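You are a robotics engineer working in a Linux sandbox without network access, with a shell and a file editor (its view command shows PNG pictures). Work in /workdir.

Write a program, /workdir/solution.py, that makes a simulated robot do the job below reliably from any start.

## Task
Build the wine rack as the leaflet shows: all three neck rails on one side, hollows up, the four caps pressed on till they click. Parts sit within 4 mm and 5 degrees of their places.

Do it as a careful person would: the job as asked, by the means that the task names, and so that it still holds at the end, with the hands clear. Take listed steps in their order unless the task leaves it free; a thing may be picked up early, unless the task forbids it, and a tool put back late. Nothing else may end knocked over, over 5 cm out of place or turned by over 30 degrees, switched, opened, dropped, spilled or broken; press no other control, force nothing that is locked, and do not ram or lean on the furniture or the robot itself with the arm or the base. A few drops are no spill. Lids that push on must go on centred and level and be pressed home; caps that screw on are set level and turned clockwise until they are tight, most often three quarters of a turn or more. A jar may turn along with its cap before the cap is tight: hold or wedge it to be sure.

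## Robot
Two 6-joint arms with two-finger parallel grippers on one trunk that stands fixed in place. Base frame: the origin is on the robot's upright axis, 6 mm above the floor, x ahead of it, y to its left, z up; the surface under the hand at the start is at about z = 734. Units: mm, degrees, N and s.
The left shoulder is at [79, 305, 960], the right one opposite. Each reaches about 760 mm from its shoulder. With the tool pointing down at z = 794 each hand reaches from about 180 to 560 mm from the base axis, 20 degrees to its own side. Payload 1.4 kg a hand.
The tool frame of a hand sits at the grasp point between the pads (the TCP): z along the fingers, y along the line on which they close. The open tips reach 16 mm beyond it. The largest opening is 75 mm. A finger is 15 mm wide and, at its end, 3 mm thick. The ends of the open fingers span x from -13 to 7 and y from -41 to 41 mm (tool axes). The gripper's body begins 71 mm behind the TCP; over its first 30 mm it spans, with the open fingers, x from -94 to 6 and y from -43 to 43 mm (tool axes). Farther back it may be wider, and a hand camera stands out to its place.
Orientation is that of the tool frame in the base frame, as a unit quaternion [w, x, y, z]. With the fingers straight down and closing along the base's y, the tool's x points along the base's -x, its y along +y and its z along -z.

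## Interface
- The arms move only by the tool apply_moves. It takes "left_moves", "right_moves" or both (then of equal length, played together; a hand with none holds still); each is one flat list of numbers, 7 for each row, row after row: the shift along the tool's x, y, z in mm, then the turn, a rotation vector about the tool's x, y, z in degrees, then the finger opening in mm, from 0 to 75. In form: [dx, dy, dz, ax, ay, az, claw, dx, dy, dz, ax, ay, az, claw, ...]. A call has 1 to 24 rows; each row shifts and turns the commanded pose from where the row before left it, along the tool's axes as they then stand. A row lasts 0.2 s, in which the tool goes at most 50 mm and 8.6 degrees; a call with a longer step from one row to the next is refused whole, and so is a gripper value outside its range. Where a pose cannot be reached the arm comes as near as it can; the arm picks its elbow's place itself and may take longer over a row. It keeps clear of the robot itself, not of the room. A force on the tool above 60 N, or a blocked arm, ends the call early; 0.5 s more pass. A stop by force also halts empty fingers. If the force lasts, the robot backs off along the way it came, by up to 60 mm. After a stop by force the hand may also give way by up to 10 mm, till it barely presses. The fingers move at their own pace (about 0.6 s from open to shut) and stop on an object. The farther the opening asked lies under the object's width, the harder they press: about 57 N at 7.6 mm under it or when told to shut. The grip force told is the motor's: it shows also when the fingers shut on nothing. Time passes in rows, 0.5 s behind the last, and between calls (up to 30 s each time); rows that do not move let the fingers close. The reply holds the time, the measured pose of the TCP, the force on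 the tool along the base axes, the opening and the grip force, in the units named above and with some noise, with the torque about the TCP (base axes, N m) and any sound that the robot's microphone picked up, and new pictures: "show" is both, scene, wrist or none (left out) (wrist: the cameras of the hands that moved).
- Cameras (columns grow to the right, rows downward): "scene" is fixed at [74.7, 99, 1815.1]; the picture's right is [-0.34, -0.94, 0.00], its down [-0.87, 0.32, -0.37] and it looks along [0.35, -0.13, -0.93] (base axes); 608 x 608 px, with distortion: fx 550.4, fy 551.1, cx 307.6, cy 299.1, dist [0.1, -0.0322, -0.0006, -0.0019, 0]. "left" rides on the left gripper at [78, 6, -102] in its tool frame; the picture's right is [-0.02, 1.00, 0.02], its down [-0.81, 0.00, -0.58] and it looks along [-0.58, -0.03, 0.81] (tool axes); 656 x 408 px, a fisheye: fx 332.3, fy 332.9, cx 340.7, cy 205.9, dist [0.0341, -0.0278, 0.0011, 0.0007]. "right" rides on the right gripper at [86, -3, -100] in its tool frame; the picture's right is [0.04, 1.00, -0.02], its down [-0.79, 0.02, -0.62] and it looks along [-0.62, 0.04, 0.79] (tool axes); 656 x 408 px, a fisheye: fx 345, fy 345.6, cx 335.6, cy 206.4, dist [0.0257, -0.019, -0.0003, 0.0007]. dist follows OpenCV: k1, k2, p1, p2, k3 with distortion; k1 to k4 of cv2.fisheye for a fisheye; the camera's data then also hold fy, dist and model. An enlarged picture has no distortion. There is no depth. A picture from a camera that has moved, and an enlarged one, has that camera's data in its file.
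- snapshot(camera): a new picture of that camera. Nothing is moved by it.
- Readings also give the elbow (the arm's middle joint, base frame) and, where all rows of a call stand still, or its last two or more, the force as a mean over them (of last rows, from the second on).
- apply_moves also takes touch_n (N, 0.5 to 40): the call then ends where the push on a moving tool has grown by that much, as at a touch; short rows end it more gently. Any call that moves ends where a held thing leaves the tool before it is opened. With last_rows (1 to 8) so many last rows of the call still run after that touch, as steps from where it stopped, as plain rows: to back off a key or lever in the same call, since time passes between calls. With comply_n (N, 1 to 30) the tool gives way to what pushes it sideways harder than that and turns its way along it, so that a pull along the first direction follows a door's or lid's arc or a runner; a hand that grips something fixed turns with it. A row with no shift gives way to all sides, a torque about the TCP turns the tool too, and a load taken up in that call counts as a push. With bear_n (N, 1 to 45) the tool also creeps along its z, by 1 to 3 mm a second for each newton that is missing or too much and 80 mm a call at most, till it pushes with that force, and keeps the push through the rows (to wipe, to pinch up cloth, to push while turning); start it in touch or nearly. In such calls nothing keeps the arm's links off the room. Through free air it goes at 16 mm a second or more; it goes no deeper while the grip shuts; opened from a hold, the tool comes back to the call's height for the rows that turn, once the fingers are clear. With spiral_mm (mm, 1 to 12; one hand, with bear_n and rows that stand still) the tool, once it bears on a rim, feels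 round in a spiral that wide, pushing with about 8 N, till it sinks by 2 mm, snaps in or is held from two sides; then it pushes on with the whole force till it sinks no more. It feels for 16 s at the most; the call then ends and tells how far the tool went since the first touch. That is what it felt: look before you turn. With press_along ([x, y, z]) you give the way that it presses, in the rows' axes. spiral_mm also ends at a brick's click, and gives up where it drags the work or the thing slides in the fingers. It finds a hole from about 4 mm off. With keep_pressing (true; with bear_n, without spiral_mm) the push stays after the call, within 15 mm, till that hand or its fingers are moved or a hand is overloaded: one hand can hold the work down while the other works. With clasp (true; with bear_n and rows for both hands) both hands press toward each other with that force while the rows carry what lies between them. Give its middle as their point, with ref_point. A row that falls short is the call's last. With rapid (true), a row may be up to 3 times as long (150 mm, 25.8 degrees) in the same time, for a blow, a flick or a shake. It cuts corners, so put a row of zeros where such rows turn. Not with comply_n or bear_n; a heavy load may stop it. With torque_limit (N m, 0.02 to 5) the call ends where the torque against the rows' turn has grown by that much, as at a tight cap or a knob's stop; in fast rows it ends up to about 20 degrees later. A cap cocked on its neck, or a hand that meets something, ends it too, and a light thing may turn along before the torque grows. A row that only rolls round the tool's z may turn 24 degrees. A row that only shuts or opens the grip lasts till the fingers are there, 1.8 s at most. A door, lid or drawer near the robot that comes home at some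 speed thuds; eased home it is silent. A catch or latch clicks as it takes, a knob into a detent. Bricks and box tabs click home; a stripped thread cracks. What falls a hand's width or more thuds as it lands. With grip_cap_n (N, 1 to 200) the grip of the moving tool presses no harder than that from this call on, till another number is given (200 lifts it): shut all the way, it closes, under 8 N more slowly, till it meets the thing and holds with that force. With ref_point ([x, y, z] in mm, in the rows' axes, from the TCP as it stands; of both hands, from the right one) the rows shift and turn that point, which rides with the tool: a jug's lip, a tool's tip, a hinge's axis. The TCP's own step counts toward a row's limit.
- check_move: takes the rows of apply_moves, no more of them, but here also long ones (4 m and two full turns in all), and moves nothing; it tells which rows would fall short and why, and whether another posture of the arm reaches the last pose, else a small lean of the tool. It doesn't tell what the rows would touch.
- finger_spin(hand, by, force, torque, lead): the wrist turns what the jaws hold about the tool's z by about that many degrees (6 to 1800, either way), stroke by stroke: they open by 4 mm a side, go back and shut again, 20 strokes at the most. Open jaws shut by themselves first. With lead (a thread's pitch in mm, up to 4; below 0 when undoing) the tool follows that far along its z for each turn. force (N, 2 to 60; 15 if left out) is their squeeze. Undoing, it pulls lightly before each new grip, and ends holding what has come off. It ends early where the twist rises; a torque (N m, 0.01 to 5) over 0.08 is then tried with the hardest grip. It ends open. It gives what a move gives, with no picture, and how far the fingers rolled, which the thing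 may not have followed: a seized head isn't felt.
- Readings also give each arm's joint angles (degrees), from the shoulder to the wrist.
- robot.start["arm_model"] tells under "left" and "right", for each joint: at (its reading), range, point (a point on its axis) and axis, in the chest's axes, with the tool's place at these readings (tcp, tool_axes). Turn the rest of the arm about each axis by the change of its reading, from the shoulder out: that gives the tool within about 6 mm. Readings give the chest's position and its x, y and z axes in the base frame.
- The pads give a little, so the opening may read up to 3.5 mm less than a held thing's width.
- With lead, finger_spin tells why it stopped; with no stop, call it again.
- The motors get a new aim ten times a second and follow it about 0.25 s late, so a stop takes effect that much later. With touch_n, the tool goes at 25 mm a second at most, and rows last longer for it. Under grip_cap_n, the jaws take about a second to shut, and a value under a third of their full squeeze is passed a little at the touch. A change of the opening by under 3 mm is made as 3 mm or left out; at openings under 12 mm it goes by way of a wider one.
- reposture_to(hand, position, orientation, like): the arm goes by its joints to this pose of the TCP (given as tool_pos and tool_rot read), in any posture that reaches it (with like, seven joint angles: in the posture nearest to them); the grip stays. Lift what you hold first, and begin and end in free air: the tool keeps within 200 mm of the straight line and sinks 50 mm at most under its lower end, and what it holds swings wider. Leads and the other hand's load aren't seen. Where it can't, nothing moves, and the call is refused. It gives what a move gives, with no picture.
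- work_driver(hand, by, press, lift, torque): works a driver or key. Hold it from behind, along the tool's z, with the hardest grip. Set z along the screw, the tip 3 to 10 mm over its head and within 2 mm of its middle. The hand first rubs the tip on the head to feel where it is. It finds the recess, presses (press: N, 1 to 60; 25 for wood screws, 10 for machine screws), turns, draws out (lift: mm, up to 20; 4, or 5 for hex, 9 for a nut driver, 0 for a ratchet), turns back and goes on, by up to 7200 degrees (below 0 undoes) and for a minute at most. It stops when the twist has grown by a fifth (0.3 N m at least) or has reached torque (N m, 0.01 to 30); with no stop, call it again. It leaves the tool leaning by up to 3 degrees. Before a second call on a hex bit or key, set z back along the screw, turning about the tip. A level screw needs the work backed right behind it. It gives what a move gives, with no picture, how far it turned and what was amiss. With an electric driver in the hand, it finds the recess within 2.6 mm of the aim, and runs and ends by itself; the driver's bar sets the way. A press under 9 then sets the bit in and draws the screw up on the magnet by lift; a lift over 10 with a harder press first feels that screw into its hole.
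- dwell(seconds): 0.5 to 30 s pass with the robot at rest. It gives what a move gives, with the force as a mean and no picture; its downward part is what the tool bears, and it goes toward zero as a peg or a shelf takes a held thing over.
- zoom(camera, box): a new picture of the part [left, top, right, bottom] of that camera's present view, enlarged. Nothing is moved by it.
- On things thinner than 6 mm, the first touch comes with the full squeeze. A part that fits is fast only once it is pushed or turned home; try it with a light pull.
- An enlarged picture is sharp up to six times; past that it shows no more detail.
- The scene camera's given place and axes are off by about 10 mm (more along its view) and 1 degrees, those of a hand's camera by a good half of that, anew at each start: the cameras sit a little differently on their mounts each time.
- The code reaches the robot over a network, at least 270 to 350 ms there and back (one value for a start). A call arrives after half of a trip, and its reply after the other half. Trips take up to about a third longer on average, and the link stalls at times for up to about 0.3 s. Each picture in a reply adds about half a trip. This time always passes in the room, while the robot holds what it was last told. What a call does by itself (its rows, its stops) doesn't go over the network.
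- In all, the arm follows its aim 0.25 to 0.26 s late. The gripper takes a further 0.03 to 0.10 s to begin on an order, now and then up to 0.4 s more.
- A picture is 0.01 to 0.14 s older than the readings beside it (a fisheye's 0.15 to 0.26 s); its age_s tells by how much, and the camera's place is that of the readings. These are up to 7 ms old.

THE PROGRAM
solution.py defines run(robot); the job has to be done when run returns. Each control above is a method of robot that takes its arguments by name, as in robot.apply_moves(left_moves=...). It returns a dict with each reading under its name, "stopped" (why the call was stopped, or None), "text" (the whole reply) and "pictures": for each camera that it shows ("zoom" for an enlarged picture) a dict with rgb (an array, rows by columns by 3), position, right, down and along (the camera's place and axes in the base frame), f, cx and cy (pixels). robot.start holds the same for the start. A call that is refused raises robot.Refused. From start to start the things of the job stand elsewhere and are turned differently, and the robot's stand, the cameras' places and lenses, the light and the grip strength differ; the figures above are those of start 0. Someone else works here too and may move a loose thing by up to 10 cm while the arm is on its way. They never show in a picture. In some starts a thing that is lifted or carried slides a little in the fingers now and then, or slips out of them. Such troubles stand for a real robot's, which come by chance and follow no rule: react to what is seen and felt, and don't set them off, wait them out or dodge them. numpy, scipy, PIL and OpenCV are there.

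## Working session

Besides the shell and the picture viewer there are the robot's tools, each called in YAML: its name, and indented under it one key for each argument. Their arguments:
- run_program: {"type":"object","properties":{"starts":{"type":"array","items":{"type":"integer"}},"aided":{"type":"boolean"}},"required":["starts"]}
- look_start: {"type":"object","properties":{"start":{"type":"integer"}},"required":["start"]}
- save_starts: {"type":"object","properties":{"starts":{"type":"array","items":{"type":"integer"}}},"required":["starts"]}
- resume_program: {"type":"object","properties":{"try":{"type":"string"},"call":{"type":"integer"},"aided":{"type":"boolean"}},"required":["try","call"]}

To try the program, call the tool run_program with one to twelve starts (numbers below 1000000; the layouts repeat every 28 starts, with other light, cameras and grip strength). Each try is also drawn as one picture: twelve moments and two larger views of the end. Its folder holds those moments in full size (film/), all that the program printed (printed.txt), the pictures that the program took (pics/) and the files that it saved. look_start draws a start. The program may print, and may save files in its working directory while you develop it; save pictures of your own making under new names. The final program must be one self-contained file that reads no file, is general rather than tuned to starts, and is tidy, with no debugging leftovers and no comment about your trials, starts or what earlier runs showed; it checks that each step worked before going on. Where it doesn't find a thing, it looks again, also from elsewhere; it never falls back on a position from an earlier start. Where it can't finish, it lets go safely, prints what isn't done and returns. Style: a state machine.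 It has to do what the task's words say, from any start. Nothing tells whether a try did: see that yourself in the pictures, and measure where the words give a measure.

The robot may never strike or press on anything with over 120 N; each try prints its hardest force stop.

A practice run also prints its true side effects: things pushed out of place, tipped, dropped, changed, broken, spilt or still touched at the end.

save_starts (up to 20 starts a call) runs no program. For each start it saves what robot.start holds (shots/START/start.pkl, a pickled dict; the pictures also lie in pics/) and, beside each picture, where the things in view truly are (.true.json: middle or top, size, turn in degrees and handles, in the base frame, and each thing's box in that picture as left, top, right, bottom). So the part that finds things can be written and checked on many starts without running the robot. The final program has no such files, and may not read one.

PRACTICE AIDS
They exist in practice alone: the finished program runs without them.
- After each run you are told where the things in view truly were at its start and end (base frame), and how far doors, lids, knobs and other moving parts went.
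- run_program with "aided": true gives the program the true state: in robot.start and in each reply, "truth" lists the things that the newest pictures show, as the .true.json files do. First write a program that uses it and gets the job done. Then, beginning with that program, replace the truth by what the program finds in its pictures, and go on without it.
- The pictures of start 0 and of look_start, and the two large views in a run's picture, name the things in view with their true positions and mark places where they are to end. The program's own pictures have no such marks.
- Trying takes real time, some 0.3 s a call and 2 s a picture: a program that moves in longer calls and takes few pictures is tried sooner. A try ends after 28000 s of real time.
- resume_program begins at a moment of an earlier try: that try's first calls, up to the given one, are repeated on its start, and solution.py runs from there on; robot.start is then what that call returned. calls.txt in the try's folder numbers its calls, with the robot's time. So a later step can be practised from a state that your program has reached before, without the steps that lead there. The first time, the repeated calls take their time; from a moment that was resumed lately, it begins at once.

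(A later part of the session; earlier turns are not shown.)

```bash
cd /workdir; cat src/60_plan.py
```

```text
# ---------------------------------------------------------------- planning

HOVER = 11.     # between a held part and what it is about to meet
SLIDE = 20.     # how far a rail may sink between the fingers and still be held
DETOUR = 16.    # the cost of putting a part down and taking it anew
NEVER = 1e3     # the cost of what can't be done
RAKE = 45.      # how far a part that no grip reaches is drawn over the table
LENS = (82, 0, -101)    # about where a hand's camera sits; it sees little of a part that comes close to it

# How each kind is held: the height of the pinch on the part, the part's width there,
# how far from the fingertips the pinch lies, and the height at which the pinched sides end.
HOLDS = {**dict.fromkeys(RAILS, (20, 22, 13, 34)), **dict.fromkeys(UPRIGHTS, (92, 12, 13, 126)),
         'side tie': (7, 22, 6, 12), 'cap': (9, 26, 7, 19), 'base': (48, 12, 13, 74),
         **{kind: (top - 5 if SHAPES[kind].rolls else top / 2, width, 6, top)
            for kind in FALLEN for _, width, top in [SHAPES[kind].size]}}
BY_PEG = {**dict.fromkeys(UPRIGHTS, 145), 'base': 55}   # kinds held by a peg, and the headroom that they need
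PARKED = {'left': tool_pose(178, 399, 1000, 40), 'right': tool_pose(110, -445, 1000, -70)}


def opening_for(kind, scale):
    return HOLDS[kind][1] * scale + 16


def lean_of(grip):
    return np.degrees(np.abs(np.arcsin(grip[..., 2, 1])))


def backed_off(tools, distance, upward):
    """Tool poses this far up, or back along the fingers; leaning fingers go back more steeply."""
    return shift(z=distance) @ tools if upward else tools @ shift(0, distance * tools[..., 2, 1] / 2, -distance)


def grips_for(kind, scale, awkward=False):
    """Poses of the tool in a part's frame, and what each costs. Awkward ones serve only to fetch it."""
    height, width, depth, top = HOLDS[kind] * np.array([scale, scale, 1, scale])
    tilts, leans, yaws, places = np.arange(-35, 41, 5), [0], [0], [0, -45, 45] if kind in BARS else [0]
    length, from_top = SHAPES[kind].size[0], kind in FALLEN and proper(kind) in ROUND
    if kind in BY_PEG:
        tilts = np.arange(-35, 61, 5)
    elif from_top:
        tilts, yaws, places = np.arange(-40, 51, 5), (0, 180), 4 - length * np.array([.11, .25, .38])
    elif awkward:
        tilts, leans = np.arange(-45, 51, 5), np.arange(-40, 41, 8 if kind in RAILS else 4)
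        places = [0] if kind == 'cap' else (length / 2 - 35) * np.array([0, -1, 1])
    tilt, lean, yaw, along = grid(tilts, leans, yaws, places)
    height = height - 7 * (kind in RAILS) * (np.abs(along) == 45)     # under a hollow
    grips = (shift(along * scale, 0, height) @ turn('x', lean) @ tool_pose(0, 0, 0, yaw, tilt)
             @ shift(.36 * depth - .5, 0, depth - FINGER[0, 0]))
    tip = carry(grips, finger_corners(1, 0)[0, :2])[..., 2].min(1)
    slope = np.tan(np.radians(np.abs(lean)))
    lift = np.maximum(0, np.maximum(2.5, 1 + (width / 2 + 5) * slope) - tip)
    grips = shift(0, -lift * np.sign(lean) * slope, lift) @ grips
    cost = ((tilt - 10) / 30) ** 2 + np.abs(lean) / 2 + np.abs(along) / 20
    cost += DETOUR * from_top * (grips[:, 0, 2] > -.45)     # such a grip can't stand it up
    lens = carry(grips, [LENS])[:, 0] / scale
    cost += 3 * (np.min([solid.distance(lens) for solid in SHAPES[kind].solids], 0) < 20)
    pinches = tip + lift + width / 2 * slope < top - 4
    return grips[pinches], cost[pinches]


def hooks_for(kind, scale, end_on):
    """Poses of the shut fingers behind a part; their stroke along y; where that puts the part; and costs."""
    _, width, _, top = np.multiply(HOLDS[kind], scale)
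    length, stroke = SHAPES[kind].size[0] * scale, RAKE * (1 + end_on)
    tilt, lean, yaw, depth, end = grid(np.arange(-40, 41, 10), (30, 40, 50, 60), (0, 180), (7, 3 * (kind != 'cap')),
                                       (0, -1, 1) if proper(kind) in BARS and not end_on else [0])
    behind = (length if end_on else width) / 2 + (depth + 3) / np.tan(np.radians(80 - lean))
    hooks = (shift(.42 * end * length, -behind, top - depth + np.abs(tilt) / 14) @ turn('x', -lean)
             @ tool_pose(0, 0, 0, yaw, tilt) @ shift(z=-FINGER[0, 0]))
    drawn = shift(0, stroke * (1 - .64 * end ** 2)) @ turn('z', 1.52 * end * stroke / length / RAD)
    return hooks, stroke, drawn, 5 * end ** 2 - depth + 30 * end_on


def squared(kind, grip):
    """The grip as it becomes when the closing pads have pushed the part square between them."""
    across = unit(grip[:3, 1] * (kind in ROUND, 1, 0))
    grip = grip.copy()
    grip[:3, :3] = Rotation.align_vectors(across, grip[:3, 1])[0].as_matrix() @ grip[:3, :3]
    return shift(*-(grip[:3, 3] @ across) * across) @ grip


def turns_of(kind):
    """The turns about its upright axis that leave a part, or a peg of the base, the same to the fingers."""
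    return turn('z', np.arange(0, 360, 180 if proper(kind) in BARS else 20 if kind in KIT else 360))


def hand_balls(gap, mount):
    """Balls that fill the fingers, the gripper and the camera: x, y, z and radius in the tool frame."""
    balls = [(x, y, -86, 17) for x in (-78, -55, -32, -10) for y in (-28, 0, 28)]
    balls += [(-44, 0, z, 33) for z in (-115, -140, -166)]
    balls += [(*carry(mount, (0, 0, -10)), 21), (45, 0, -125, 16), (10, 0, -125, 16)]
    for z in (14.5, 9, 2, -6, -15, -26, -39, -56):
        front, rear, thick = (np.interp(-z, -FINGER[:, 0], FINGER[:, k]) for k in (1, 2, 3))
        balls += [(x, sign * (gap + thick) / 2, z, thick / 2)
                  for x in np.linspace(front - thick / 3, rear + thick / 2, 3 + (z < -10)) for sign in (-1, 1)]
    return np.array(balls)


def part_balls(kind, scale):
    """Balls that fill a part, in its own frame."""
    size = SHAPES[kind].size * scale
    radius = min(size) / 2
    x, y, z = grid(*(np.linspace(radius, length - radius, round(length / 20)) - length / 2 for length in size))
    return np.c_[x, y, z + size[2] / 2, np.full(len(x), max(radius, 11))]


def shortest_path(nodes, free):
    """The postures on the shortest free way from the first of these to the second; none if there is no way."""
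    lengths, checked = norm((nodes[:, None] - nodes) * JOINT_TRAVEL) + 30, set()
    for _ in range(2000):
        before = dijkstra(lengths, indices=1, return_predecessors=True)[1]
        if before[0] < 0:
            break
        path = [0]
        while path[-1] != 1:
            path.append(before[path[-1]])
        for i, j in set(zip(path, path[1:])) - checked:
            checked.add((i, j))
            if not free(np.linspace(nodes[i], nodes[j], int(lengths[i, j] / 12) + 1)[1:-1]).all():
                lengths[i, j] = lengths[j, i] = np.inf
        if np.isfinite(lengths[path[:-1], path[1:]]).all():
            return nodes[path]
    return []


@dataclass
class Errand:
    """One hand takes a part to its seat, or to a spot on the table on the way there."""
    cost: float
    side: str
    part: Part
    grip: np.ndarray    # the tool in the part's frame
    turn: np.ndarray    # the part in the frame of the seat or the spot
    seat: Seat
    spot: np.ndarray = None
    stroke: np.ndarray = None   # of the shut fingers, if the part is only raked
    misses: int = 0

    def __lt__(self, other):
        return self.cost < other.cost


@dataclass
class Slide:
    """Both hands slide the base through the poses of a sweep, once the blockers are out of its way."""
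    sweep: np.ndarray
    blockers: list
    grips: dict


class Planner:
    """Finds grips, spots and ways that the arms can reach without touching anything."""

    def __init__(self, world, room, steps):
        self.world, self.room, self.steps = world, room, steps
        self.seats, self.slide, self.planned_cost = sum(steps, []), None, NEVER
        self.booked = {}    # spots that are being cleared for these parts

    def body(self, side, q, gap):
        """The middles and radii of balls that fill an arm at the postures q: as it truly is, and as it reads."""
        balls = {6: hand_balls(gap, self.world.mount(side)), **ARM_BALLS}
        points = [np.concatenate([carry(links[k], np.array(own)[:, :3]) for k, own in balls.items()], 1)
                  for links in (self.world.links(side, q), links_at(side, q))]
        return np.array(points), np.concatenate(list(balls.values()))[:, 3]

    @staticmethod
    def apart(one, other):
        """The gap between two arms' bodies, judged by their large balls and their fingertips."""
        (a, r), (b, s) = ((points[..., (radii > 15) | (radii < 2), :], radii[(radii > 15) | (radii < 2)])
                          for points, radii in (one, other))
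        squares = (a ** 2).sum(3)[..., None] + (b ** 2).sum(3)[..., None, :] - 2 * a @ np.swapaxes(b, 2, 3)
        return (np.sqrt(squares) - r[:, None] - s).min((0, 2, 3))

    def clearance(self, side, postures, gap, things, held=None, readings=PARKED):
        """For each posture: the least room round the arm. Fingertips may come close to the table."""
        world, room, other = self.world, self.room, OTHER[side]
        other = self.body(other, joints_for(other, readings[other])[None], 40)
        load = part_balls(held.kind, world.scale) if held else np.zeros((0, 4))
        hold = inv(world.grip(held)) if held else np.eye(4)

        def from_trunk(points, radii):
            pedestals = np.min([pedestal.distance(points) for pedestal in PEDESTALS], 0) + NEVER * (radii > 40)
            return np.minimum(SHELF.distance(points - SHELF_PLACE), pedestals)

        def least_room(q):
            (points, as_read), radii = body = self.body(side, q, gap)
            allowed = np.minimum((from_trunk(as_read, radii) - radii).min(1) - 13, self.apart(body, other) - 22)
            points = np.concatenate([points, carry(world.links(side, q)[6] @ hold, load[:, :3])], 1)
            radii, height = np.r_[radii, load[:, 3]], points[..., 2] - world.table
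            distance = np.min([world.distance(points, things), from_trunk(points, radii) - 6 * (radii > 20),
                               height + 12 * (radii < 4), on_map(room.wall, points),
                               np.maximum(on_map(room.holder, points), height - 35),
                               on_map(room.tall, points) + np.minimum(.2 * height, 25)], 0)
            return np.minimum((distance - radii).min(1), allowed)

        return in_batches(least_room, postures, 400)

    def strain(self, side, tools, lift):
        """The joints at each tool pose and on the way up or back from it, and the cost of nearing their limits."""
        q = self.world.joints(side, backed_off(tools[..., None, :, :], np.array([0, .3, 1]) * (lift or 50), lift))
        room = self.world.joint_room(side, q).min(-1)
        _, _, elbow, _, sway, roll = np.moveaxis(q[..., 0, :], -1, 0)
        cost = np.square([np.maximum(0, 14 - room) / 8, np.maximum(0, 48 - elbow) / 8, sway / 40, roll / 120]).sum(0)
        return q, np.where(room > 2, cost, NEVER)

    def access(self, side, kind, poses, grips, things, lift=None, margin=2):
        """For each pose of a part and each grip: the cost of getting there, and the part's best turn."""
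        turns = turns_of(kind)
        q, cost = self.strain(side, poses[:, None, None] @ turns @ grips[:, None], lift or BY_PEG.get(kind))
        reached = cost < NEVER
        room = self.clearance(side, q[reached].reshape(-1, 6), opening_for(kind, self.world.scale), things)
        room = room.reshape(-1, 3).min(1)
        cost[reached] += np.where(room > margin, (np.maximum(0, 14 - room) / 6) ** 2, NEVER)
        return cost.min(2), turns[cost.argmin(2)]

    def seat_pose(self, seat):
        """Where a seat is, or will be once the base has been slid."""
        base = self.slide.sweep[-1] if self.slide else self.world.pose(self.world.parts[0])
        return base @ scaled(seat.anchor, self.world.scale)

    def seat_lift(self, seat):
        return seat.depth * self.world.scale + HOVER

    def rack(self, seats):
        """The things that will fill these seats."""
        return [(seat.kind, self.seat_pose(seat)) for seat in seats]

    def open_seats(self):
        """The empty seats of the first step that isn't done."""
        return next(filter(None, ([seat for seat in step if not seat.part] for step in self.steps)), [])

    def surroundings(self, seat):
        """What will stand about when the step of this seat begins."""
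        if seat in self.open_seats() and not self.slide:
            return self.world.resting()
        earlier = itertools.takewhile(lambda step: seat not in step, self.steps)
        return self.rack([Seat('base', np.eye(4), 0), *itertools.chain(*earlier)])

    def placing(self, side, seat, grips, filled=()):
        """The cost of each grip at a seat, and the part's best turn, once these other seats have been filled."""
        poses, things = self.seat_pose(seat)[None], self.surroundings(seat) + self.rack({seat, *filled})
        cost, turns = self.access(side, seat.kind, poses, grips, things, self.seat_lift(seat))
        return cost[0], turns[0]

    def picking(self, side, part, grips, things):
        """The cost of each grip on a part. Once the part has given trouble, other and roomier grips get a chance."""
        margin = 2 + self.world.random.uniform(0, min(2 * part.troubles, 4))
        cost, turns = self.access(side, part.kind, self.world.pose(part)[None], grips, things, margin=margin)
        return cost[0] + self.world.random.uniform(0, 3 * part.troubles, len(grips)), turns[0]

    def direct(self, parts, seats):
        """For each of these like seats of one step, and each part: the best errand straight from one to the other."""
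        grips, price = grips_for(seats[0].kind, self.world.scale)
        things, errands = self.surroundings(seats[0]) + self.rack(seats), {}
        for side in SIDES:
            places = {seat: self.placing(side, seat, grips) for seat in seats}
            for part in parts:
                pick, starts = self.picking(side, part, grips, things)
                for seat, (place, ends) in places.items():
                    cost = pick + place + price
                    i = cost.argmin()
                    errands.setdefault((seat, part), []).append(
                        Errand(cost[i], side, part, starts[i] @ grips[i], ends[i] @ inv(starts[i]), seat))
        return [[min(errands[seat, part]) for part in parts] for seat in seats]

    def gap_to(self, other, part, poses):
        """How near a part would come to another one in each of these poses."""
        points = carry(poses, part_balls(part.kind, self.world.scale)[:, :3])
        return self.world.distance(points, [(other.kind, self.world.pose(other))], 150.).min(-1)

    def room_for(self, part, poses, movable=()):
        """How much room a part would have on the table in each of these poses, were the movable ones gone."""
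        world = self.world
        things = world.resting(but=[part, *movable]) + self.rack(seat for seat in self.seats if not seat.part)
        things += [('base', pose) for pose in (self.slide.sweep if self.slide else ())]
< truncated lines 276-313 >
...i] + price[i], starts[i] @ grips[i]) for i in np.argsort(pick + price)[:6] if pick[i] < NEVER]

    def detour(self, part, seat, movable=()):
        """The best errand to a spot that brings a part nearer to going into its seat; None if there is none."""
        kind, things, held = part.kind, self.world.resting(but=[part, *movable]), part.holder != 'table'
        holds = {side: self.holds(side, part, self.world.resting(but=[part])) for side in SIDES}
        if not any(holds.values()):
            hemmed_in = seat not in self.open_seats() and any(self.holds(side, part, []) for side in SIDES)
            return None if hemmed_in or kind in BY_PEG else self.raking(part, seat)
        (spots, cramped), (grips, price) = self.spots(part, movable), grips_for(seat.kind, self.world.scale)
        onward, errands = NEVER / (1 + (held or kind in FALLEN)) + np.abs(spots[:, 0, 3] - 400) / 20, []
        for side in SIDES:      # the cost of going on from each spot: to the seat, or with a hand that has no hold yet
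            place = price + self.placing(side, seat, grips)[0]
            place += self.world.random.uniform(0, part.detours ** 2, len(grips))    # so as not to go round in circles
            fit = np.argsort(place)[:3]
            for extra, about in [(0, self.surroundings(seat))] + [(DETOUR, [])] * (not holds[side]):
                pick = self.access(side, seat.kind, spots, grips[fit], things + about)[0]
                onward = np.minimum(onward, (pick + place[fit]).min(1) + extra)
        endings = [(kind, np.eye(4), onward)]
        if kind in FALLEN:      # it is stood up, or else laid down again so that it can be
            endings = [(SHAPES[kind].before, scaled(SHAPES[kind].righted, self.world.scale), onward)]
            if held or part.detours < 3 and all(cost > 4 for side in SIDES for cost, _ in holds[side]):
                grips, price = grips_for(kind, self.world.scale)
                again = [self.access(side, kind, spots, grips[np.argsort(price)[:12]], things)[0] for side in SIDES]
                endings.append((kind, np.eye(4), np.min(again, (0, 2)) + .6 * NEVER))
        for side, (becomes, stance, onward) in itertools.product(SIDES, endings if len(spots) else ()):
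            slack = 5 * (becomes != kind and proper(kind) in BARS)  # in standing a bar up, a finger may touch the table
            for cost, grip in holds[side]:
                tool = shift(z=slack) @ stance @ (grip if held else squared(kind, grip))
                put, ends = self.access(side, becomes, spots, tool[None], things)
                total = cost + put[:, 0] + cramped + onward
                i = total.argmin()
                errands.append(Errand(total[i], side, part, grip, ends[i, 0] @ stance, seat, spots[i]))
        return min((errand for errand in errands if errand.cost < NEVER), default=None)

    def clear_away(self, part):
        return self.detour(part, next(seat for seat in self.seats if seat.kind == proper(part.kind) and not seat.part))

    def clear_around(self, part, pose, others, within):
        """An errand that moves one of the others away from a part in this pose, the nearest that can be moved."""
        gaps = {other: self.gap_to(other, part, pose) for other in others if other is not part}
        near = [other for other in sorted(gaps, key=gaps.get) if gaps[other] < within]
        return next(filter(None, map(self.clear_away, near)), None)

    def clear_spot(self, part, seat):
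        """An errand that frees a spot for a part's detour; None if there is none."""
        movable = [other for other in self.world.loose()
                   if other is not part and other.kind not in BY_PEG and other.detours < 3]
        detour = self.detour(part, seat, movable)
        if not detour:
            return None
        self.booked[part] = detour.spot
        return self.clear_around(part, detour.spot, movable, 60)

    def share_out(self):
        """Allots the loose parts to the empty seats, those near the rack to the early ones. Gives direct errands."""
        world, errands = self.world, []
        for kind in KIT:
            parts = [part for part in world.loose() if part.kind == kind]
            steps = [[seat for seat in step if seat.kind == kind and not seat.part] for step in self.steps]
            table = [row for seats in steps if seats for row in self.direct(parts, seats)][:len(parts)]
            if table:
                cost = [[min(errand.cost, DETOUR) + norm((world.pose(errand.part) - self.seat_pose(errand.seat))[:2, 3])
                         / (100 + errand.seat.anchor[2, 3]) for errand in row] for row in table]
                errands += [table[i][j] for i, j in zip(*linear_sum_assignment(cost))]
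        return errands

    def next_errand(self):
        """What to do next; None if nothing can be done. Detours come early, as the growing rack blocks them."""
        errands, seats = self.share_out(), self.open_seats()
        ready = [errand for errand in errands if errand.seat in seats and errand.cost <= DETOUR]
        for errand in errands:
            if errand.cost > DETOUR and (not ready if errand.seat in seats else errand.part.detours < 3):
                detour = self.detour(errand.part, errand.seat)
                if not detour and errand.cost >= NEVER:
                    detour = self.clear_spot(errand.part, errand.seat)
                if detour and detour < errand:
                    return detour

        def hemmed_in(errand):
            grips = grips_for(errand.seat.kind, self.world.scale)[0]
            return self.placing(errand.side, errand.seat, grips, seats)[0].min()

        possible = ready or [errand for errand in errands if errand.seat in seats and errand.cost < NEVER]
        return max(possible, key=hemmed_in, default=None)

    def stand_cost(self, bases):
        """How hard the top seats are to reach for each pose of the base, with a little for changing hands."""
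        cost, steps, scale = np.zeros(len(bases)), self.steps, self.world.scale
        for k, seat in ((k, seat) for k in (-2, -3, -1) for seat in steps[k]):
            grips, price = grips_for(seat.kind, self.world.scale)
            tools = (scaled(seat.anchor, scale) @ turns_of(seat.kind)[:, None] @ grips).reshape(-1, 4, 4)
            costs, below = [], [(lower.kind, scaled(lower.anchor, scale)) for lower in sum(steps[:k], [])]
            for side in SIDES:
                balls = hand_balls(40, self.world.mount(side))
                room = self.world.distance(carry(tools, balls[:, :3]), below)
                fit = np.flatnonzero((room - balls[:, 3]).min(1) > 5)
                fit = fit[np.resize(grips[:, 0, 2] > .15, len(tools))[fit] | (seat.kind in BARS)][::-2]
                changes_hands = (side == 'left') != (seat.kind in RAILS)
                extra = np.resize(price, len(tools))[fit] + changes_hands * (3 if seat.kind in BARS else 1)

                def least_strain(some):
                    q, strain = self.strain(side, some[:, None] @ tools[fit], self.seat_lift(seat))
                    stretch = (np.fmax(0, 48 - q[..., 2].min(-1)) / 4) ** 2     # keeps some reach in reserve
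                    return (strain + stretch + extra).min(1)

                costs.append(in_batches(least_strain, bases[cost < NEVER], 100))
            cost[cost < NEVER] += np.min(costs, 0)
        return cost

    def plan_slide(self):
        """Settles where the base should stand to have all seats in reach, and how to get it there."""
        world, room, start = self.world, self.room, self.world.pose(self.world.parts[0])
        plan = np.transpose(grid(np.linspace(-.5, .5, 7), np.linspace(-.5, .5, 5), [0])) * SHAPES['base'].size

        def sweeps_of(moves):
            x, y, yaw = np.moveaxis(np.linspace(0, moves, 7, axis=1), 2, 0)
            return shift(x, y) @ start @ turn('z', yaw)

        def effort(moves):
            points = carry(sweeps_of(moves)[:, 1:], plan * world.scale)
            free = np.minimum(on_map(room.holder, points), on_map(room.tall, points)).min(2) > np.linspace(6, 25, 6)
            overhang = np.maximum(0, -on_map(room.rim, points[:, -1]).min(1))
            possible = free.all(1) & (overhang < 35) & (points[:, -1, :, 0].min(1) > 195)
            return np.where(possible, 4 + overhang / 8 + norm(moves * (.01, .01, .04)), NEVER)

        def in_the_way(part, sweeps):
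            """Which sweeps would meet a part, or leave no room for the fingers beside one that is needed last."""
            points = carry(inv(sweeps[:, 1:]) @ world.pose(part), part_balls(part.kind, world.scale)[:, :3])
            gaps = SHAPES['base'].solids[0].distance(points / world.scale).min(2)
            return (gaps.min(1) < 21) | (gaps[:, -1] < 40) & (part.kind in ('side tie', 'cap'))

        moves = world.random.uniform((290, -100, -50), (470, 330, 50), (16000, 3)) - (*start[:2, 3], 0)
        cost = in_batches(effort, moves, 1000)
        moves[0] = cost[0] = 0
        sweeps, cost = sweeps_of(moves[cost < NEVER][:1500]), cost[cost < NEVER][:1500]
        met = np.array([in_the_way(part, sweeps) for part in world.parts[1:]])
        standing = self.stand_cost(sweeps[:, -1])
        cost += 3 * met.sum(0) + standing
        for i in itertools.takewhile(lambda i: cost[i] < NEVER, np.argsort(cost)[:40]):
            blockers = list(itertools.compress(world.parts[1:], met[:, i]))
            things = [(part.kind, world.pose(part)) for part in world.parts[1:] if part not in blockers]
            self.slide = Slide(sweeps[i], blockers, self.two_hands(sweeps[i, ::2], things)) if i else None
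            if (not i or self.slide.grips) and all(map(self.clear_away, blockers)):
                self.planned_cost = standing[i]
                return
        self.slide, self.planned_cost = None, standing[0]

    def ill_placed(self):
        """Whether the base, while it is bare and can still be slid, has come to stand worse than planned."""
        if self.slide or any(seat.part for seat in self.seats):
            return False
        return self.stand_cost(self.world.pose(self.world.parts[0])[None])[0] > self.planned_cost + 5

    def two_hands(self, sweep, things):
        """For each hand a grip on a peg of the base that serves all along the sweep; None if there is none."""
        grips, price = (values[7::2] for values in grips_for('base', self.world.scale))
        pegs = shift(*np.transpose(CORNERS) * self.world.scale)
        grips = (pegs[:, None, None] @ turns_of('base')[:, None] @ grips).reshape(-1, 4, 4)
        options = []
        for side in SIDES:
            q, cost = self.strain(side, sweep @ grips[:, None], BY_PEG['base'])
            cost = cost.max(1) + np.resize(price, len(cost))
            for i, pose in enumerate(sweep):
                fit = np.flatnonzero(cost < NEVER)
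                cost[fit] += NEVER * (self.clearance(side, q[fit, i, 0], 40, things + [('base', pose)]) < 10)
            options.append([(cost[i], grips[i], self.body(side, q[i, :, ::2].reshape(-1, 6), 40))
                            for i in np.flatnonzero(cost < NEVER)])
        for left, right in sorted(itertools.product(*options), key=lambda pair: pair[0][0] + pair[1][0])[:3000]:
            if self.apart(left[2], right[2]).min() > 30:
                return {'left': left[1], 'right': right[1]}
        return None

    def lookout(self, target):
        """A hand, and a roomy pose for it from which its camera sees this point."""
        world, options = self.world, []
        yaw, tilt, aside, distance = world.random.uniform((-180, -15, -80, 130), (180, 60, 80, 330), (600, 4)).T
        poses = tool_pose(*target, yaw, tilt) @ shift(0, aside, -distance)
        for side in SIDES:
            q = world.joints(side, poses)
            fit = np.flatnonzero(world.joint_room(side, q) > 8)
            for i, room in zip(fit, self.clearance(side, q[fit], 75, world.resting())):
                if room > 25:
                    cost = distance[i] + abs(tilt[i]) - 2 * min(room, 60) + world.random.uniform(0, 100)
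                    options.append((cost, side, i))
        for _, side, i in sorted(options):
            if not world.hidden((poses[i] @ world.mount(side))[:3, 3], target[None])[0]:
                return side, poses[i]
        raise Trouble('there is no place to look from')

    def raised(self, side, tool, held):
        """A pose of the tool, lifted by as much as the held rail may have sunk, as far as the arm has room."""
        poses = shift(z=np.linspace(SLIDE, 0, 6)) @ tool
        q = self.world.joints(side, poses)
        fit = self.world.joint_room(side, q) > 5
        fit[fit] = self.clearance(side, q[fit], HOLDS[held.kind][1], self.world.resting(), held) > 5
        return next(iter(poses[fit]), tool)

    def way(self, side, goal, gap, held=None):
        """Postures between which the joints can go straight, from here to a pose of the tool.

        Where it can, the hand leaves and enters tight places upright or along its fingers, not sideways.
        """
        world, things = self.world, self.world.resting()
        ends = np.array([world.hand(side), goal])
        steps = shift(z=np.arange(0, 250, 30))[:, None]
        aside = shift(*world.random.uniform((-90, -90, 0), (90, 90, 70), (40, 3)).T)[:, None]
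        raised = world.joints(side, np.r_[steps @ ends, ends @ inv(steps[1:4]), aside @ ends])
        if not np.isfinite(raised[0]).all():
            raise Trouble('a pose is out of reach')
        low, high = (150, 830, 0, -.2, -.3), (500, 1150, 60, 1.2, 1.3)
        radius, z, tilt, share, roll = world.random.uniform(low, high, (150, 5)).T
        extra = joints_for(side, tool_pose(FOOT[side][0] + radius, FOOT[side][1], z, 0, tilt))
        extra[:, [0, 5]] = raised[0, 0, [0, 5]] + np.c_[share, roll] * (raised[0, 1] - raised[0, 0])[[0, 5]]
        nodes = np.r_[raised.reshape(-1, 6)[2:], extra]
        nodes = np.r_[raised[0], nodes[world.joint_room(side, nodes) > 1]]
        tight = np.minimum(self.clearance(side, raised[0], gap, things, held, world.readings) - 1.5, 6)
        if tight[1] < -6:
            raise Trouble('there is no room for the arm')

        def free(q):
            away = np.maximum(0, norm((q[:, None] - raised[0]) * JOINT_TRAVEL) - 90)
            offset = world.links(side, q)[6][:, None, :3, 3] - ends[:, :3, 3]
            sideways = np.minimum(norm(offset[..., :2]), norm(np.cross(offset, ends[:, :3, 2])))
            needed = np.minimum((tight + np.maximum(.15 * away, shyness * sideways)).min(1), ample)
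            return self.clearance(side, q, gap, things, held, world.readings) > needed

        for shyness, ample in ((.5, 20), (.25, 18), (.1, 14), (0, 10)):
            path = shortest_path(nodes[free(nodes) | (np.arange(len(nodes)) < 2)], free)
            if len(path):
                return path
        raise Trouble('there is no clear way for the arm')
```

```bash
cd /workdir; cat src/40_world.py; cat src/70_arms.py
```

```text
# ---------------------------------------------------------------- the estimate of the world

TABLE_HEIGHT = 735.
SCALE, TABLE = 0, 1

# What is unknown about each arm, with its spread before any picture is taken.
ARM_UNKNOWNS = {
    'offset': [1.8, 1.2, 2, 3.5, 3, 2.7],       # of each joint's reading
    'sag': [.1, .3, .6, .8],                    # of joints 2 to 5, degrees for each N m
    'play': [.11],                              # of joint 1, which no weight holds to one side
    'trim': [20, 12, 10, .5, .8, 1.3],          # a rigid motion that makes up for these at the fingertips
    'limit': [1.],                              # of what the trim may ask of a joint, round TRIM_LIMIT
    'tool': [.7, .7, 1, .3, .3, 0],
    'mount': [5, 5, 8, .6, .6, .6],             # of the camera
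    'drift': [.4, .4, .4, .08, .08, .08],       # whatever else changes with the posture
}
TRIM_LIMIT = 8.5
FADING = {'play': 40, 'drift': 200}             # mm of travel after which these are new
ON_TABLE = np.array([1, 1, 0, 0, 0, .5])    # how a thing can shift on the table
IN_FINGERS = np.array([.5, .05, 2, .1, .3, .1])     # and how between the pads, mostly downward

# Ever bolder guesses at how a part has shifted since the last picture.
Guess = namedtuple('Guess', 'handicap spread sunk drift', defaults=(0, 0))
PUSHES = [Guess(0, .7 * ON_TABLE), Guess(.1, 4 * ON_TABLE, drift=1)] + 2 * [Guess(.15, 12 * ON_TABLE, drift=2)]
SLIPS = [Guess(0, .7 * IN_FINGERS), *(Guess(.02 + mm / 400, (.7 + mm / 12) * IN_FINGERS, mm) for mm in (4, 7, 11, 16)),
         Guess(.17, 12 * IN_FINGERS * (1, 1, 1, 1, 3, 1))]


@dataclass(eq=False)
class Part:
    kind: str
    states: slice
    holder: object = 'table'    # 'table', the side of a hand, or the base
    anchor: np.ndarray = None   # the pose in the holder's frame, which the states correct
    troubles: int = 0
    detours: int = 0
    doubt: float = 0    # grows while it doesn't show where it should; from 1 on it is looked for


@dataclass
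class Outline:
    """The edge pieces that a picture should show, one row for each."""
    owner: np.ndarray       # index of the part; the fingers come last
    uv: np.ndarray
    direction: np.ndarray
    length: np.ndarray      # pixels
    zoom: np.ndarray        # pixels for each mm
    bounding: np.ndarray
    jacobian: np.ndarray    # of uv by the states

    @property
    def normal(self):
        return self.direction[:, ::-1] * (-1, 1)

    @property
    def across(self):
        """How far each state moves each piece across itself."""
        return np.einsum('ni,nij->nj', self.normal, self.jacobian)


class World:
    """Kalman filter over the kit's scale, the table's height, the arms' errors and the parts' poses."""

    def __init__(self, readings):
        self.x, self.cov = np.zeros(0), np.zeros((0, 0))
        self.extend([.05, 12])
        self.arm = {side: {name: self.extend(spread) for name, spread in ARM_UNKNOWNS.items()} for side in SIDES}
        self.readings, self.mounts, self.table_redness, self.parts = dict(readings), {}, {}, []
        self.random = np.random.default_rng(0)
        for side, x, z in itertools.product(SIDES, (300, 450), (790, 950)):     # straight ahead, the tips read true
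            tool, J = self.hand_frame(side, tool_pose(x, FOOT[side][1], z))
            self.correct((inv(adjoint(tool)) @ J)[:3], np.zeros(3), 2.5)

    def extend(self, spread):
        n = len(self.x)
        self.x, self.cov = np.r_[self.x, np.zeros(len(spread))], np.pad(self.cov, (0, len(spread)))
        self.cov[n:, n:] = np.diag(np.square(spread))
        return slice(n, len(self.x))

    def correct(self, J, errors, noise):
        gain = self.cov @ J.T @ inv(J @ self.cov @ J.T + noise ** 2 * np.eye(len(J)))
        self.x, self.cov = self.x + gain @ errors, self.cov - gain @ J @ self.cov

    @property
    def scale(self):
        return 1 + self.x[SCALE]

    @property
    def table(self):
        return TABLE_HEIGHT + self.x[TABLE]

    def moved(self, side, reading):
        """Takes a hand's new reading; errors that belong to the old posture fade."""
        step = untwist(inv(self.readings[side]) @ reading)
        self.readings[side] = reading
        for name, travel in FADING.items():
            states, keep = self.arm[side][name], np.exp(-(norm(step[:3]) + 3 * norm(step[3:])) / travel)
            self.x[states] *= keep
            self.cov[states] *= keep
            self.cov[:, states] *= keep
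            self.cov[states, states] += np.diag(np.square(ARM_UNKNOWNS[name])) * (1 - keep ** 2)

    def joint_errors(self, side, q, x):
        """What to add to the joints' readings q, by the states x. Either may be a stack."""
        arm, links = self.arm[side], links_at(side, q)
        trim = np.linalg.solve(joint_screws(links), adjoint(shift(*FOOT[side])) @ x[..., arm['trim'], None])[..., 0]
        excess = np.abs(trim).max(-1, keepdims=True) / (TRIM_LIMIT + x[..., arm['limit']])
        errors = x[..., arm['offset']] + trim / np.maximum(excess, 1)
        errors[..., :1] += x[..., arm['play']]
        errors[..., 1:5] += x[..., arm['sag']] * weight_torques(links)
        return errors

    def tool_error(self, side):
        return twist(self.x[self.arm[side]['tool']] + self.x[self.arm[side]['drift']])

    def links(self, side, q):
        """Where the joints and the tool truly are when the joints read q."""
        links = links_at(side, q + self.joint_errors(side, q, self.x))
        return links[:6] + [links[6] @ self.tool_error(side)]

    def joints(self, side, poses):
        """What the joints read when the tool is truly at these poses."""
        q = joints_for(side, poses @ inv(self.tool_error(side)))
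        near = joint_room(q) > -20
        true = q[near]
        for _ in range(4):
            before = q.copy()
            q[near] = true - self.joint_errors(side, q[near], self.x)
        q[norm(q - before) > 3] = np.nan    # at full stretch no reading gives the pose
        return q

    def joint_room(self, side, q):
        """Degrees left to the nearest joint limit when the joints read q: by these readings, and truly."""
        room = joint_room(q)
        q = q[room > 0]
        room[room > 0] = np.minimum(joint_room(q), joint_room(q + self.joint_errors(side, q, self.x)) + 2)
        return room

    def hand_frame(self, side, reading):
        """The true pose of a tool that reads so, and its screw for each state."""
        arm, q = self.arm[side], joints_for(side, reading)
        links, errors = self.links(side, q), self.joint_errors(side, q, self.x + np.eye(len(self.x)) / 1000)
        J = joint_screws(links) @ (errors - errors[SCALE]).T * 1000
        J[:, arm['tool']] = J[:, arm['drift']] = adjoint(links[6])
        return links[6], J

    def hand(self, side):
        return self.hand_frame(side, self.readings[side])[0]

    def mount(self, side):
        return self.mounts[side] @ twist(self.x[self.arm[side]['mount']])

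    def part_frame(self, part):
        """The pose of a part, and its screw for each state."""
        anchor = part.anchor
        if part.holder == 'table':
            T, J = shift(z=self.table), np.zeros((6, len(self.x)))
            J[2, TABLE] = 1
        elif part.holder in SIDES:
            T, J = self.hand_frame(part.holder, self.readings[part.holder])
        else:
            T, J = self.part_frame(part.holder)
            J[:3, SCALE] += T[:3, :3] @ anchor[:3, 3]
            anchor = scaled(anchor, self.scale)
        T = T @ anchor @ twist(self.x[part.states])
        J[:, part.states] = adjoint(T)
        return T, J

    def pose(self, part):
        return self.part_frame(part)[0]

    def top(self, part):
        return carry(self.pose(part), (0, 0, SHAPES[part.kind].size[2] * self.scale + 2))

    def add(self, kind, pose, spread):
        part = Part(kind, self.extend([0] * 6))
        self.parts.append(part)
        self.lay(part, pose, spread)
        return part

    def lay(self, part, pose, spread):
        self.attach(part, 'table', shift(z=-self.table) @ pose)
        self.loosen(part, spread)

    def attach(self, part, holder, anchor):
        part.holder, part.anchor = holder, anchor
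        self.x[part.states] = self.cov[part.states] = self.cov[:, part.states] = 0

    def loosen(self, part, spread, frame=None):
        """The part may have moved by this spread: along the base's axes, or in the given frame."""
        pose = self.pose(part)
        A = inv(adjoint(pose)) @ adjoint(shift(*pose[:3, 3]) if frame is None else frame) * spread
        self.cov[part.states, part.states] += A @ A.T

    def fuse(self, part, twin):
        """Takes two estimates of one part to be the same."""
        for noise in (5, .1):
            (A, by_part), (B, by_twin) = self.part_frame(part), self.part_frame(twin)
            errors = untwist(inv(A) @ B @ turn('z', 180 * (A[:3, 0] @ B[:3, 0] < 0)))
            self.correct(inv(adjoint(A)) @ (by_part - by_twin), errors, noise)

    def grip(self, part):
        """The pose of the tool that holds a part, in the part's frame."""
        return inv(part.anchor @ twist(self.x[part.states]))

    def loose(self):
        return [part for part in self.parts[1:] if part.holder == 'table']

    def resting(self, but=()):
        """The kind and the pose of each part that is not in a hand."""
        return [(part.kind, self.pose(part)) for part in self.parts if part not in but and part.holder not in SIDES]

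    def distance(self, points, things, limit=80.):
        """How far the points are from the nearest of these things, up to a limit."""
        flat = points.reshape(-1, 3)
        distance, (x, y, z) = np.full(len(flat), limit), flat.T.copy()
        for kind, pose in things:
            box = carry(pose, SHAPES[kind].box * self.scale)
            low, high = box.min(0) - limit, box.max(0) + limit
            near = np.flatnonzero((x > low[0]) & (x < high[0]) & (y > low[1]) & (y < high[1]) & (z < high[2]))
            local = carry(inv(pose), flat[near]) / self.scale
            for solid in SHAPES[kind].solids:
                distance[near] = np.minimum(distance[near], solid.distance(local) * self.scale)
        return distance.reshape(points.shape[:-1])

    def hidden(self, eye, points):
        hidden = hidden_by([SHELF], eye - SHELF_PLACE, points - SHELF_PLACE)
        for part in self.parts:
            into, solids = inv(self.pose(part)), SHAPES[part.kind].solids
            hidden |= hidden_by(solids, carry(into, eye) / self.scale, carry(into, points) / self.scale)
        return hidden

    def outline(self, view):
        """Puts the view at its estimated pose and lists the edges that it should show.

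        While no part is known these are the fingers' edges, which tell where the camera sits.
        """
        hand, by_hand = self.hand_frame(view.side, view.reading)
        view.pose = hand @ self.mount(view.side)
        eye, by_camera = view.pose[:3, 3], by_hand.copy()
        by_camera[:, self.arm[view.side]['mount']] = adjoint(view.pose)
        bodies = [(SHAPES[part.kind].edges, self.scale, *self.part_frame(part)) for part in self.parts]
        if not bodies:
            bodies.append((finger_edges(view.gap), 1, hand, by_hand))
        rows = []
        for index, (edges, scale, T, _) in enumerate(bodies):
            shown, bounding = visible_pieces(edges, carry(inv(T), eye) / scale, view.focal[0])
            arm, piece = np.moveaxis(edges[shown, :2] @ T[:3, :3].T, 1, 0)
            rows.append(np.c_[np.full(len(arm), index), bounding[shown], T[:3, 3] + scale * arm, scale * piece,
                              arm * (index < len(self.parts))])
        rows = np.concatenate(rows)
        pale = np.array([part.kind != 'cap' for part in self.parts] + [False])[rows[:, 0].astype(int)]
        rows[pale, 4] = np.maximum(rows[pale, 4], self.table + 1)     # their feet are lost in their shadows
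        keep = view.lookup(view.open, view.project(rows[:, 2:5]))
        keep[keep] = ~self.hidden(eye, rows[keep, 2:5])
        rows = rows[keep | (rows[:, 0] == len(self.parts))]
        owner, points = rows[:, 0].astype(int), rows[:, 2:5]
        uv = view.project(points)
        by_point = np.stack([view.project(points + .01 * axis) - uv for axis in (X, Y, Z)], -1) * 100
        piece = (by_point @ rows[:, 5:8, None])[..., 0]
        by_screw = np.concatenate([by_point, np.cross(points[:, None], by_point)], -1)
        jacobian = np.zeros((len(uv), 2, len(self.x)))
        for index, body in enumerate(bodies):
            jacobian[owner == index] = by_screw[owner == index] @ (body[3] - by_camera)
        jacobian[..., SCALE] += (by_point @ rows[:, 8:11, None])[..., 0]
        zoom = view.focal[0] / norm(points - eye)
        return Outline(owner, uv, unit(piece), norm(piece), zoom, rows[:, 1] > 0, jacobian)

    def rough_fit(self, view, outline):
        """Searches the likely states for those that lay the outline on edges of the picture."""
        values, vectors = np.linalg.eigh(self.cov)
        root = vectors * np.sqrt(np.maximum(values, 0))
        weight = outline.length * (.3 + outline.bounding)
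        weight /= np.sqrt(np.bincount(outline.owner, weight))[outline.owner]
        weight /= weight.sum()
        shares, sizes, modes = np.linalg.svd(outline.across @ root * np.sqrt(weight)[:, None], full_matrices=False)
        telling = shares ** 2 @ (sizes ** 2 / (sizes ** 2 + .3))
        pieces = self.random.choice(len(weight), 300, p=(weight + telling / telling.sum()) / 2)
        root = root @ modes[:12].T
        motions, best = np.concatenate(outline.jacobian[pieces] @ root), np.zeros_like(root[:1])
        for width in (1.3, .7, .4, .25, .15, .08):
            tries = np.r_[best, self.random.normal(self.random.choice(best, 800), width)]
            uv = outline.uv[pieces] + (tries @ motions.T).reshape(len(tries), -1, 2)
            score = view.edge_support(uv, outline.direction[pieces], True).mean(1) - .002 * (tries ** 2).sum(1)
            best = tries[np.argsort(-score)[:20]]
        self.x = self.x + root @ best[0]

    def prepare(self, view):
        """Tells a view where it was taken, and which pixels show the hand and the bare table."""
        view.pose = self.hand_frame(view.side, view.reading)[0] @ self.mount(view.side)
        view.mask_hand(self.mount(view.side))
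        view.bare = ndimage.binary_erosion(view.redness() < self.table_redness[view.side])

    def observe(self, view, doubt=0):
        """Fits the states to a picture, with so many times more drift than usual. Gives its agreement."""
        self.moved(view.side, view.reading)
        drift = self.arm[view.side]['drift']
        self.cov[drift, drift] += np.diag(np.square(ARM_UNKNOWNS['drift'])) * doubt ** 2
        prior, information, blur = self.x.copy(), np.zeros_like(self.cov), None
        for final in (2, .8, .6, .6):
            outline = self.outline(view)
            if len(outline.uv) < 4:
                break
            if blur is None:
                spread = np.sqrt(((outline.jacobian[::3] @ self.cov) * outline.jacobian[::3]).sum((1, 2)))
                blur = np.clip(np.percentile(spread, 98) * .7, 1, view.focal[0] / 100)
                if blur > view.focal[0] / 140:
                    self.rough_fit(view, outline)
                    outline = self.outline(view)
                    if len(outline.uv) < 4:
                        break
            information = self.settle(view, outline, prior, blur, min(blur, final))
            blur = min(blur, final)
        self.cov = np.linalg.solve(np.eye(len(prior)) + self.cov @ information, self.cov)
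        self.cov = (self.cov + self.cov.T) / 2
        return self.agreement(view)

    def track(self, view, parts):
        """Observes a view, letting each of these parts have shifted ever farther till it fits. Gives the agreement."""
        self.moved(view.side, view.reading)
        prior = self.x, self.cov

        def fit(guesses):
            self.x, self.cov = (values.copy() for values in prior)
            for part, guess in guesses.items():
                if not isinstance(part.holder, Part):
                    self.x[part.states][:3] -= guess.sunk * self.pose(part)[2, :3]
                    self.loosen(part, guess.spread, flat(self.hand(part.holder)) if part.holder in SIDES else None)
            agreement = self.observe(view, max((guess.drift for guess in guesses.values()), default=0))
            agreement.update({part: agreement[part] - np.array([0, guess.handicap]) for part, guess in guesses.items()})
            score = sum(agreement[part][1] for part in parts)
            return SimpleNamespace(score=score, guesses=guesses, agreement=agreement, states=(self.x, self.cov))

        options = {part: SLIPS if part.holder in SIDES else PUSHES for part in parts}
        best = fit({part: options[part][0] for part in parts})
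        for part in parts:
            enough = .55 if part.kind == 'cap' else .85 if part.kind in RAILS and part.holder in SIDES else .75
            for guess in options[part][1:]:
                if best.agreement[part][1] < enough - guess.handicap * (best.guesses[part].handicap > 0):
                    best = max(best, fit({**best.guesses, part: guess}), key=lambda trial: trial.score)
        self.x, self.cov = best.states
        for part, (length, share) in best.agreement.items():
            if part.holder != 'table' or part.kind in BY_PEG or share > .6 and length > 60:
                part.doubt = 0
            elif share < .35:
                part.doubt += length / 200
        return best.agreement

    def settle(self, view, outline, prior, first_blur, last_blur):
        """Draws the outline onto the edges near it, ever more choosily. Gives the information gained."""
        offset, trust = view.edges_across(outline.uv, outline.direction, round(2.5 * first_blur + 1))
        J = outline.across
        used = np.flatnonzero(J.any(0))
        J, start, link = J[:, used], self.x[used], self.cov[:, used]
        worth = np.minimum(outline.length, 12) * (.5 + .5 * outline.bounding) / 5
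        worth /= np.sqrt(1 + np.bincount(outline.owner, worth) / 100)[outline.owner]
        for blur in np.geomspace(first_blur, last_blur, 6):
            near = trust * np.exp(-.5 * ((offset - (J @ (self.x[used] - start))[:, None]) / blur) ** 2)
            total = near.sum(1) + 1e-9
            weight = worth * total / (total + .25) * min(1, 1.5 / blur) ** 2
            H = J.T @ (J * weight[:, None])
            pull = J.T @ (weight * (near * offset).sum(1) / total) + H @ (start - prior[used])
            self.x = prior + link @ np.linalg.solve(np.eye(len(used)) + H @ link[used], pull)
        information = np.zeros_like(self.cov)
        information[np.ix_(used, used)] = H
        return information

    def agreement(self, view):
        """For each part, with all that it carries: the pixels of outline that should show, and the share that does.

        The share is that along the part's worst axis, as the sides of a bar say nothing about its ends.
        """
        outline = self.outline(view)
        if not len(outline.uv):
            return {part: (0, 0) for part in self.parts}
        offset, trust = view.edges_across(outline.uv, outline.direction, 3)
        close = np.abs(offset).T < np.maximum(1.3, .5 * outline.zoom)
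        found = (close & (trust.T > .1 + .1 * outline.bounding)).any(0)
        weight, agreement = outline.length * (.5 + .5 * outline.bounding), {}
        for part in self.parts:
            motions = unit(np.swapaxes(outline.jacobian[..., part.states][..., :3], 1, 2))
            facing = weight[:, None] * (motions * outline.normal[:, None]).sum(2) ** 2
            agreement[part] = facing.sum(0).max(), ((found @ facing + 8) / (facing.sum(0) + 10)).min()
        return agreement
# ---------------------------------------------------------------- driving the arms

JOINT_GIVE = np.array([.2, .21, .27, 3.5, 3.5, 3.5])    # degrees for each N m
# How far a hand trails its command: in free air at most, held up at least, and when it has caught on something.
FREE_LAG, BLOCKED_LAG, CAUGHT_LAG = 7, 13, 26


class Trouble(Exception):
    """A step did not go as planned."""


def miss(a, b):
    """How far two poses are apart: mm, with a degree counting as two."""
    return norm(untwist(inv(a) @ b) * (1, 1, 1, 2, 2, 2))


class Arms:
    """Sends rows to the robot, and keeps track of what each hand was told and what it reads."""

    def __init__(self, robot, world):
        self.robot, self.world, self.reply = robot, world, robot.start
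        self.command = dict(world.readings)
        self.opening = {side: 75. for side in SIDES}
        self.clicked = False

    def gap(self, side):
        return self.reply[side + '_finger_gap']

    def force(self, side):
        return np.array(self.reply.get(side + '_mean force', self.reply[side + '_force']))

    def lag(self, side):
        return miss(self.command[side], self.world.readings[side])

    def check_free(self, side, limit=BLOCKED_LAG):
        if self.lag(side) > limit:
            raise Trouble(f'something holds up the {side} hand')

    def send(self, paths, rest=2, **options):
        """Leads the command of each given hand through its poses, one to a row."""
        rows = {}
        for side, poses in paths.items():
            poses = [self.command[side], *poses]
            steps = [untwist(inv(a) @ b) for a, b in zip(poses, poses[1:])] + [np.zeros(6)] * rest
            rows[side] = np.c_[steps, np.full(len(steps), self.opening[side])]
            self.command[side] = poses[-1]
        for chunk in np.array_split(np.arange(len(steps)), -(-len(steps) // 24)):
            self.reply = self.robot.apply_moves(
                **{side + '_moves': rows[side][chunk].ravel().tolist() for side in rows}, **options)
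            for side, reading in read_poses(self.reply).items():
                self.world.moved(side, reading)
            self.clicked |= 'snap' in self.reply['text']
            why = self.reply['stopped'] or ('out of reach' in self.reply['text'] and 'a pose was out of reach')
            if why:
                self.command.update({side: self.world.readings[side] for side in paths})
                raise Trouble(why)

    def reading_at(self, side, poses):
        """What a tool reads when it truly is at these poses."""
        q = self.world.joints(side, poses)
        if not np.isfinite(q).all():
            raise Trouble('a pose is out of reach')
        return links_at(side, q)[6]

    def follow(self, side, postures):
        """Takes the joints through these postures, halting briefly at each."""
        rows = []
        for a, b in zip(postures, postures[1:]):
            n = int(max(np.abs(b - a) @ JOINT_TRAVEL / 32, np.abs(b - a).sum() / 8)) + 2
            rows += [*np.linspace(a, b, n + 1)[1:], b]
        poses = links_at(side, np.array(rows))[6]
        if self.lag(side) > FREE_LAG:       # a stop has left the command elsewhere
            self.command[side] = self.world.readings[side]
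        path = [*between(self.command[side], poses[0], 40), *poses[1:], poses[-1], poses[-1]]
        for leg in np.array_split(path, -(-len(path) // 16)):
            self.send({side: leg}, rest=0)
            self.check_free(side, CAUGHT_LAG)
        self.check_free(side)

    def swing(self, side, reading):
        """Takes the joints straight to where the tool reads so, high over the table."""
        self.follow(side, joints_for(side, np.array([self.command[side], reading])))

    def move(self, side, goal, step=10, share=1.):
        """Moves a hand's command by a share of what is left to the goal, in rows of this step."""
        left = untwist(inv(self.world.readings[side]) @ self.reading_at(side, goal))
        self.send({side: between(self.command[side], self.command[side] @ twist(share * left), step)})

    def steer(self, side, goal, tolerance=1.2):
        """Moves through free air again and again, as the joints' friction leaves each move a little off."""
        for share in (1, 1, .7, .7, .7):
            if miss(self.world.hand(side), goal) > tolerance:
                self.move(side, goal, share=share)
                self.check_free(side)

    def bear_down(self, side, newtons):
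        """Adds to a hand's push, straight down: each joint is aimed ahead by as much as it will give."""
        links = self.world.links(side, joints_for(side, self.world.readings[side]))
        levers = (inv(adjoint(shift(*links[6][:3, 3]))) @ joint_screws(links))[2] / RAD / 1000
        aim = links_at(side, joints_for(side, self.command[side]) - JOINT_GIVE * levers * newtons)[6]
        self.send({side: between(self.command[side], aim, 3)}, rest=3)

    def relax(self, *sides):
        """Tells the hands to stay where they are, so that they stop pushing."""
        for side in sides:
            self.send({side: between(self.command[side], self.world.readings[side], 5)})

    def set_fingers(self, opening, *sides):
        if any(abs(self.opening[side] - opening) > 1 for side in sides):
            self.opening.update(dict.fromkeys(sides, float(opening)))
            self.send({side: [] for side in sides}, rest=4)

    def view(self, side):
        """What the hand's camera shows, once the arm is at rest."""
        self.send({side: []}, show='wrist')
        return View(side, self.reply['pictures'][side], self.reply)
```

```bash
cd /workdir; sed -n 272,316p src/60_plan.py; ls runs/050_start337 runs/050_start337/film runs/051_start337 | head -60
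```

```text
        """How much room a part would have on the table in each of these poses, were the movable ones gone."""
        world = self.world
        things = world.resting(but=[part, *movable]) + self.rack(seat for seat in self.seats if not seat.part)
        things += [('base', pose) for pose in (self.slide.sweep if self.slide else ())]
        things += [(other.kind, self.booked[other]) for other in world.loose() if other in self.booked.keys() - {part}]
        points = carry(poses, part_balls(part.kind, world.scale)[:, :3])
        return np.min([world.distance(points, things), on_map(self.room.rim, points) + 5]
                      + [on_map(values, points) - 10 for values in (self.room.holder, self.room.tall)], 0).min(1)

    def spots(self, part, movable):
        """Poses on the table that are free for a part, with a cost for being cramped or where things are amiss."""
        world, far = self.world, 660 if part.kind in FALLEN else 600
        x, y, yaw = world.random.uniform((200, -480, 0), (far, 620, 360), (12000, 3)).T
        poses = shift(x, y, world.table) @ turn('z', yaw)
        room = self.room_for(part, poses, movable)
        cost = np.maximum(0, 50 - room) / 10
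        for other in world.parts:
            if other.holder in SIDES or other.doubt >= .7 and other is not part:
                cost += np.maximum(0, 300 - norm((poses - world.pose(other))[:, :2, 3])) / 30
        some = np.flatnonzero(room > 26)[:120 if part.kind in ROUND else 500]
        return poses[some], cost[some] + DETOUR * sum(self.gap_to(other, part, poses[some]) < 35 for other in movable)

    def raking(self, part, seat):
        """The roomiest errand that draws a part a little way over the table; None if there is none."""
        world, pose, bar, errands = self.world, self.world.pose(part), proper(part.kind) in BARS, []
        for side, way in itertools.product(SIDES, turn('z', np.arange(0, 360, 90)) if bar else turns_of(part.kind)):
            hooks, stroke, drawn, price = hooks_for(part.kind, world.scale, bar and abs(way[0, 0]) < .5)
            spots = pose @ way @ drawn @ inv(way)
            q, cost = self.strain(side, pose @ way @ shift(0, (0, stroke)) @ hooks[:, None], None)
            fit = np.flatnonzero((cost.max(1) < NEVER) & (self.room_for(part, spots) > 8))
            rooms = self.clearance(side, q[fit].reshape(-1, 6), 0, world.resting(but=[part])).reshape(-1, 6).min(1)
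            errands += [Errand(NEVER / 2 + price[i] + cost[i].sum() - room, side, part, way @ hooks[i], np.eye(4), seat,
                               spots[i], stroke * (pose @ way)[:2, 1]) for i, room in zip(fit, rooms) if room > 2]
        return min(errands, default=None)

    def holds(self, side, part, things):
        """The best few grips by which a hand can fetch a part, with their costs."""
        if part.holder != 'table':
            return [(0, self.world.grip(part))] * (part.holder == side)
        grips, price = grips_for(part.kind, self.world.scale, awkward=True)
        pick, starts = self.picking(side, part, grips, things)
        return [(pick[i] + price[i], starts[i] @ grips[i]) for i in np.argsort(pick + price)[:6] if pick[i] < NEVER]

    def detour(self, part, seat, movable=()):
        """The best errand to a spot that brings a part nearer to going into its seat; None if there is none."""
runs/050_start337:
calls.txt
film
film.png
pics
printed.txt
solution.py

runs/050_start337/film:
00_0s.png
01_45s.png
02_86s.png
03_177s.png
04_305s.png
05_419s.png
06_662s.png
07_868s.png
08_1075s.png
09_1327s.png
10_1549s.png
11_1844s.png

runs/051_start337:
calls.txt
ck0044_choose.pkl
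ck0050_grasp.pkl
ck0062_set_down.pkl
ck0069_choose.pkl
ck0073_grasp.pkl
ck0086_set_down.pkl
ck0093_choose.pkl
ck0133_choose.pkl
ck0142_grasp.pkl
ck0154_set_down.pkl
ck0161_choose.pkl
ck0169_grasp.pkl
ck0180_insert.pkl
film
film.png
pics
printed.txt
rec.pkl
room.pkl
solution.py
```

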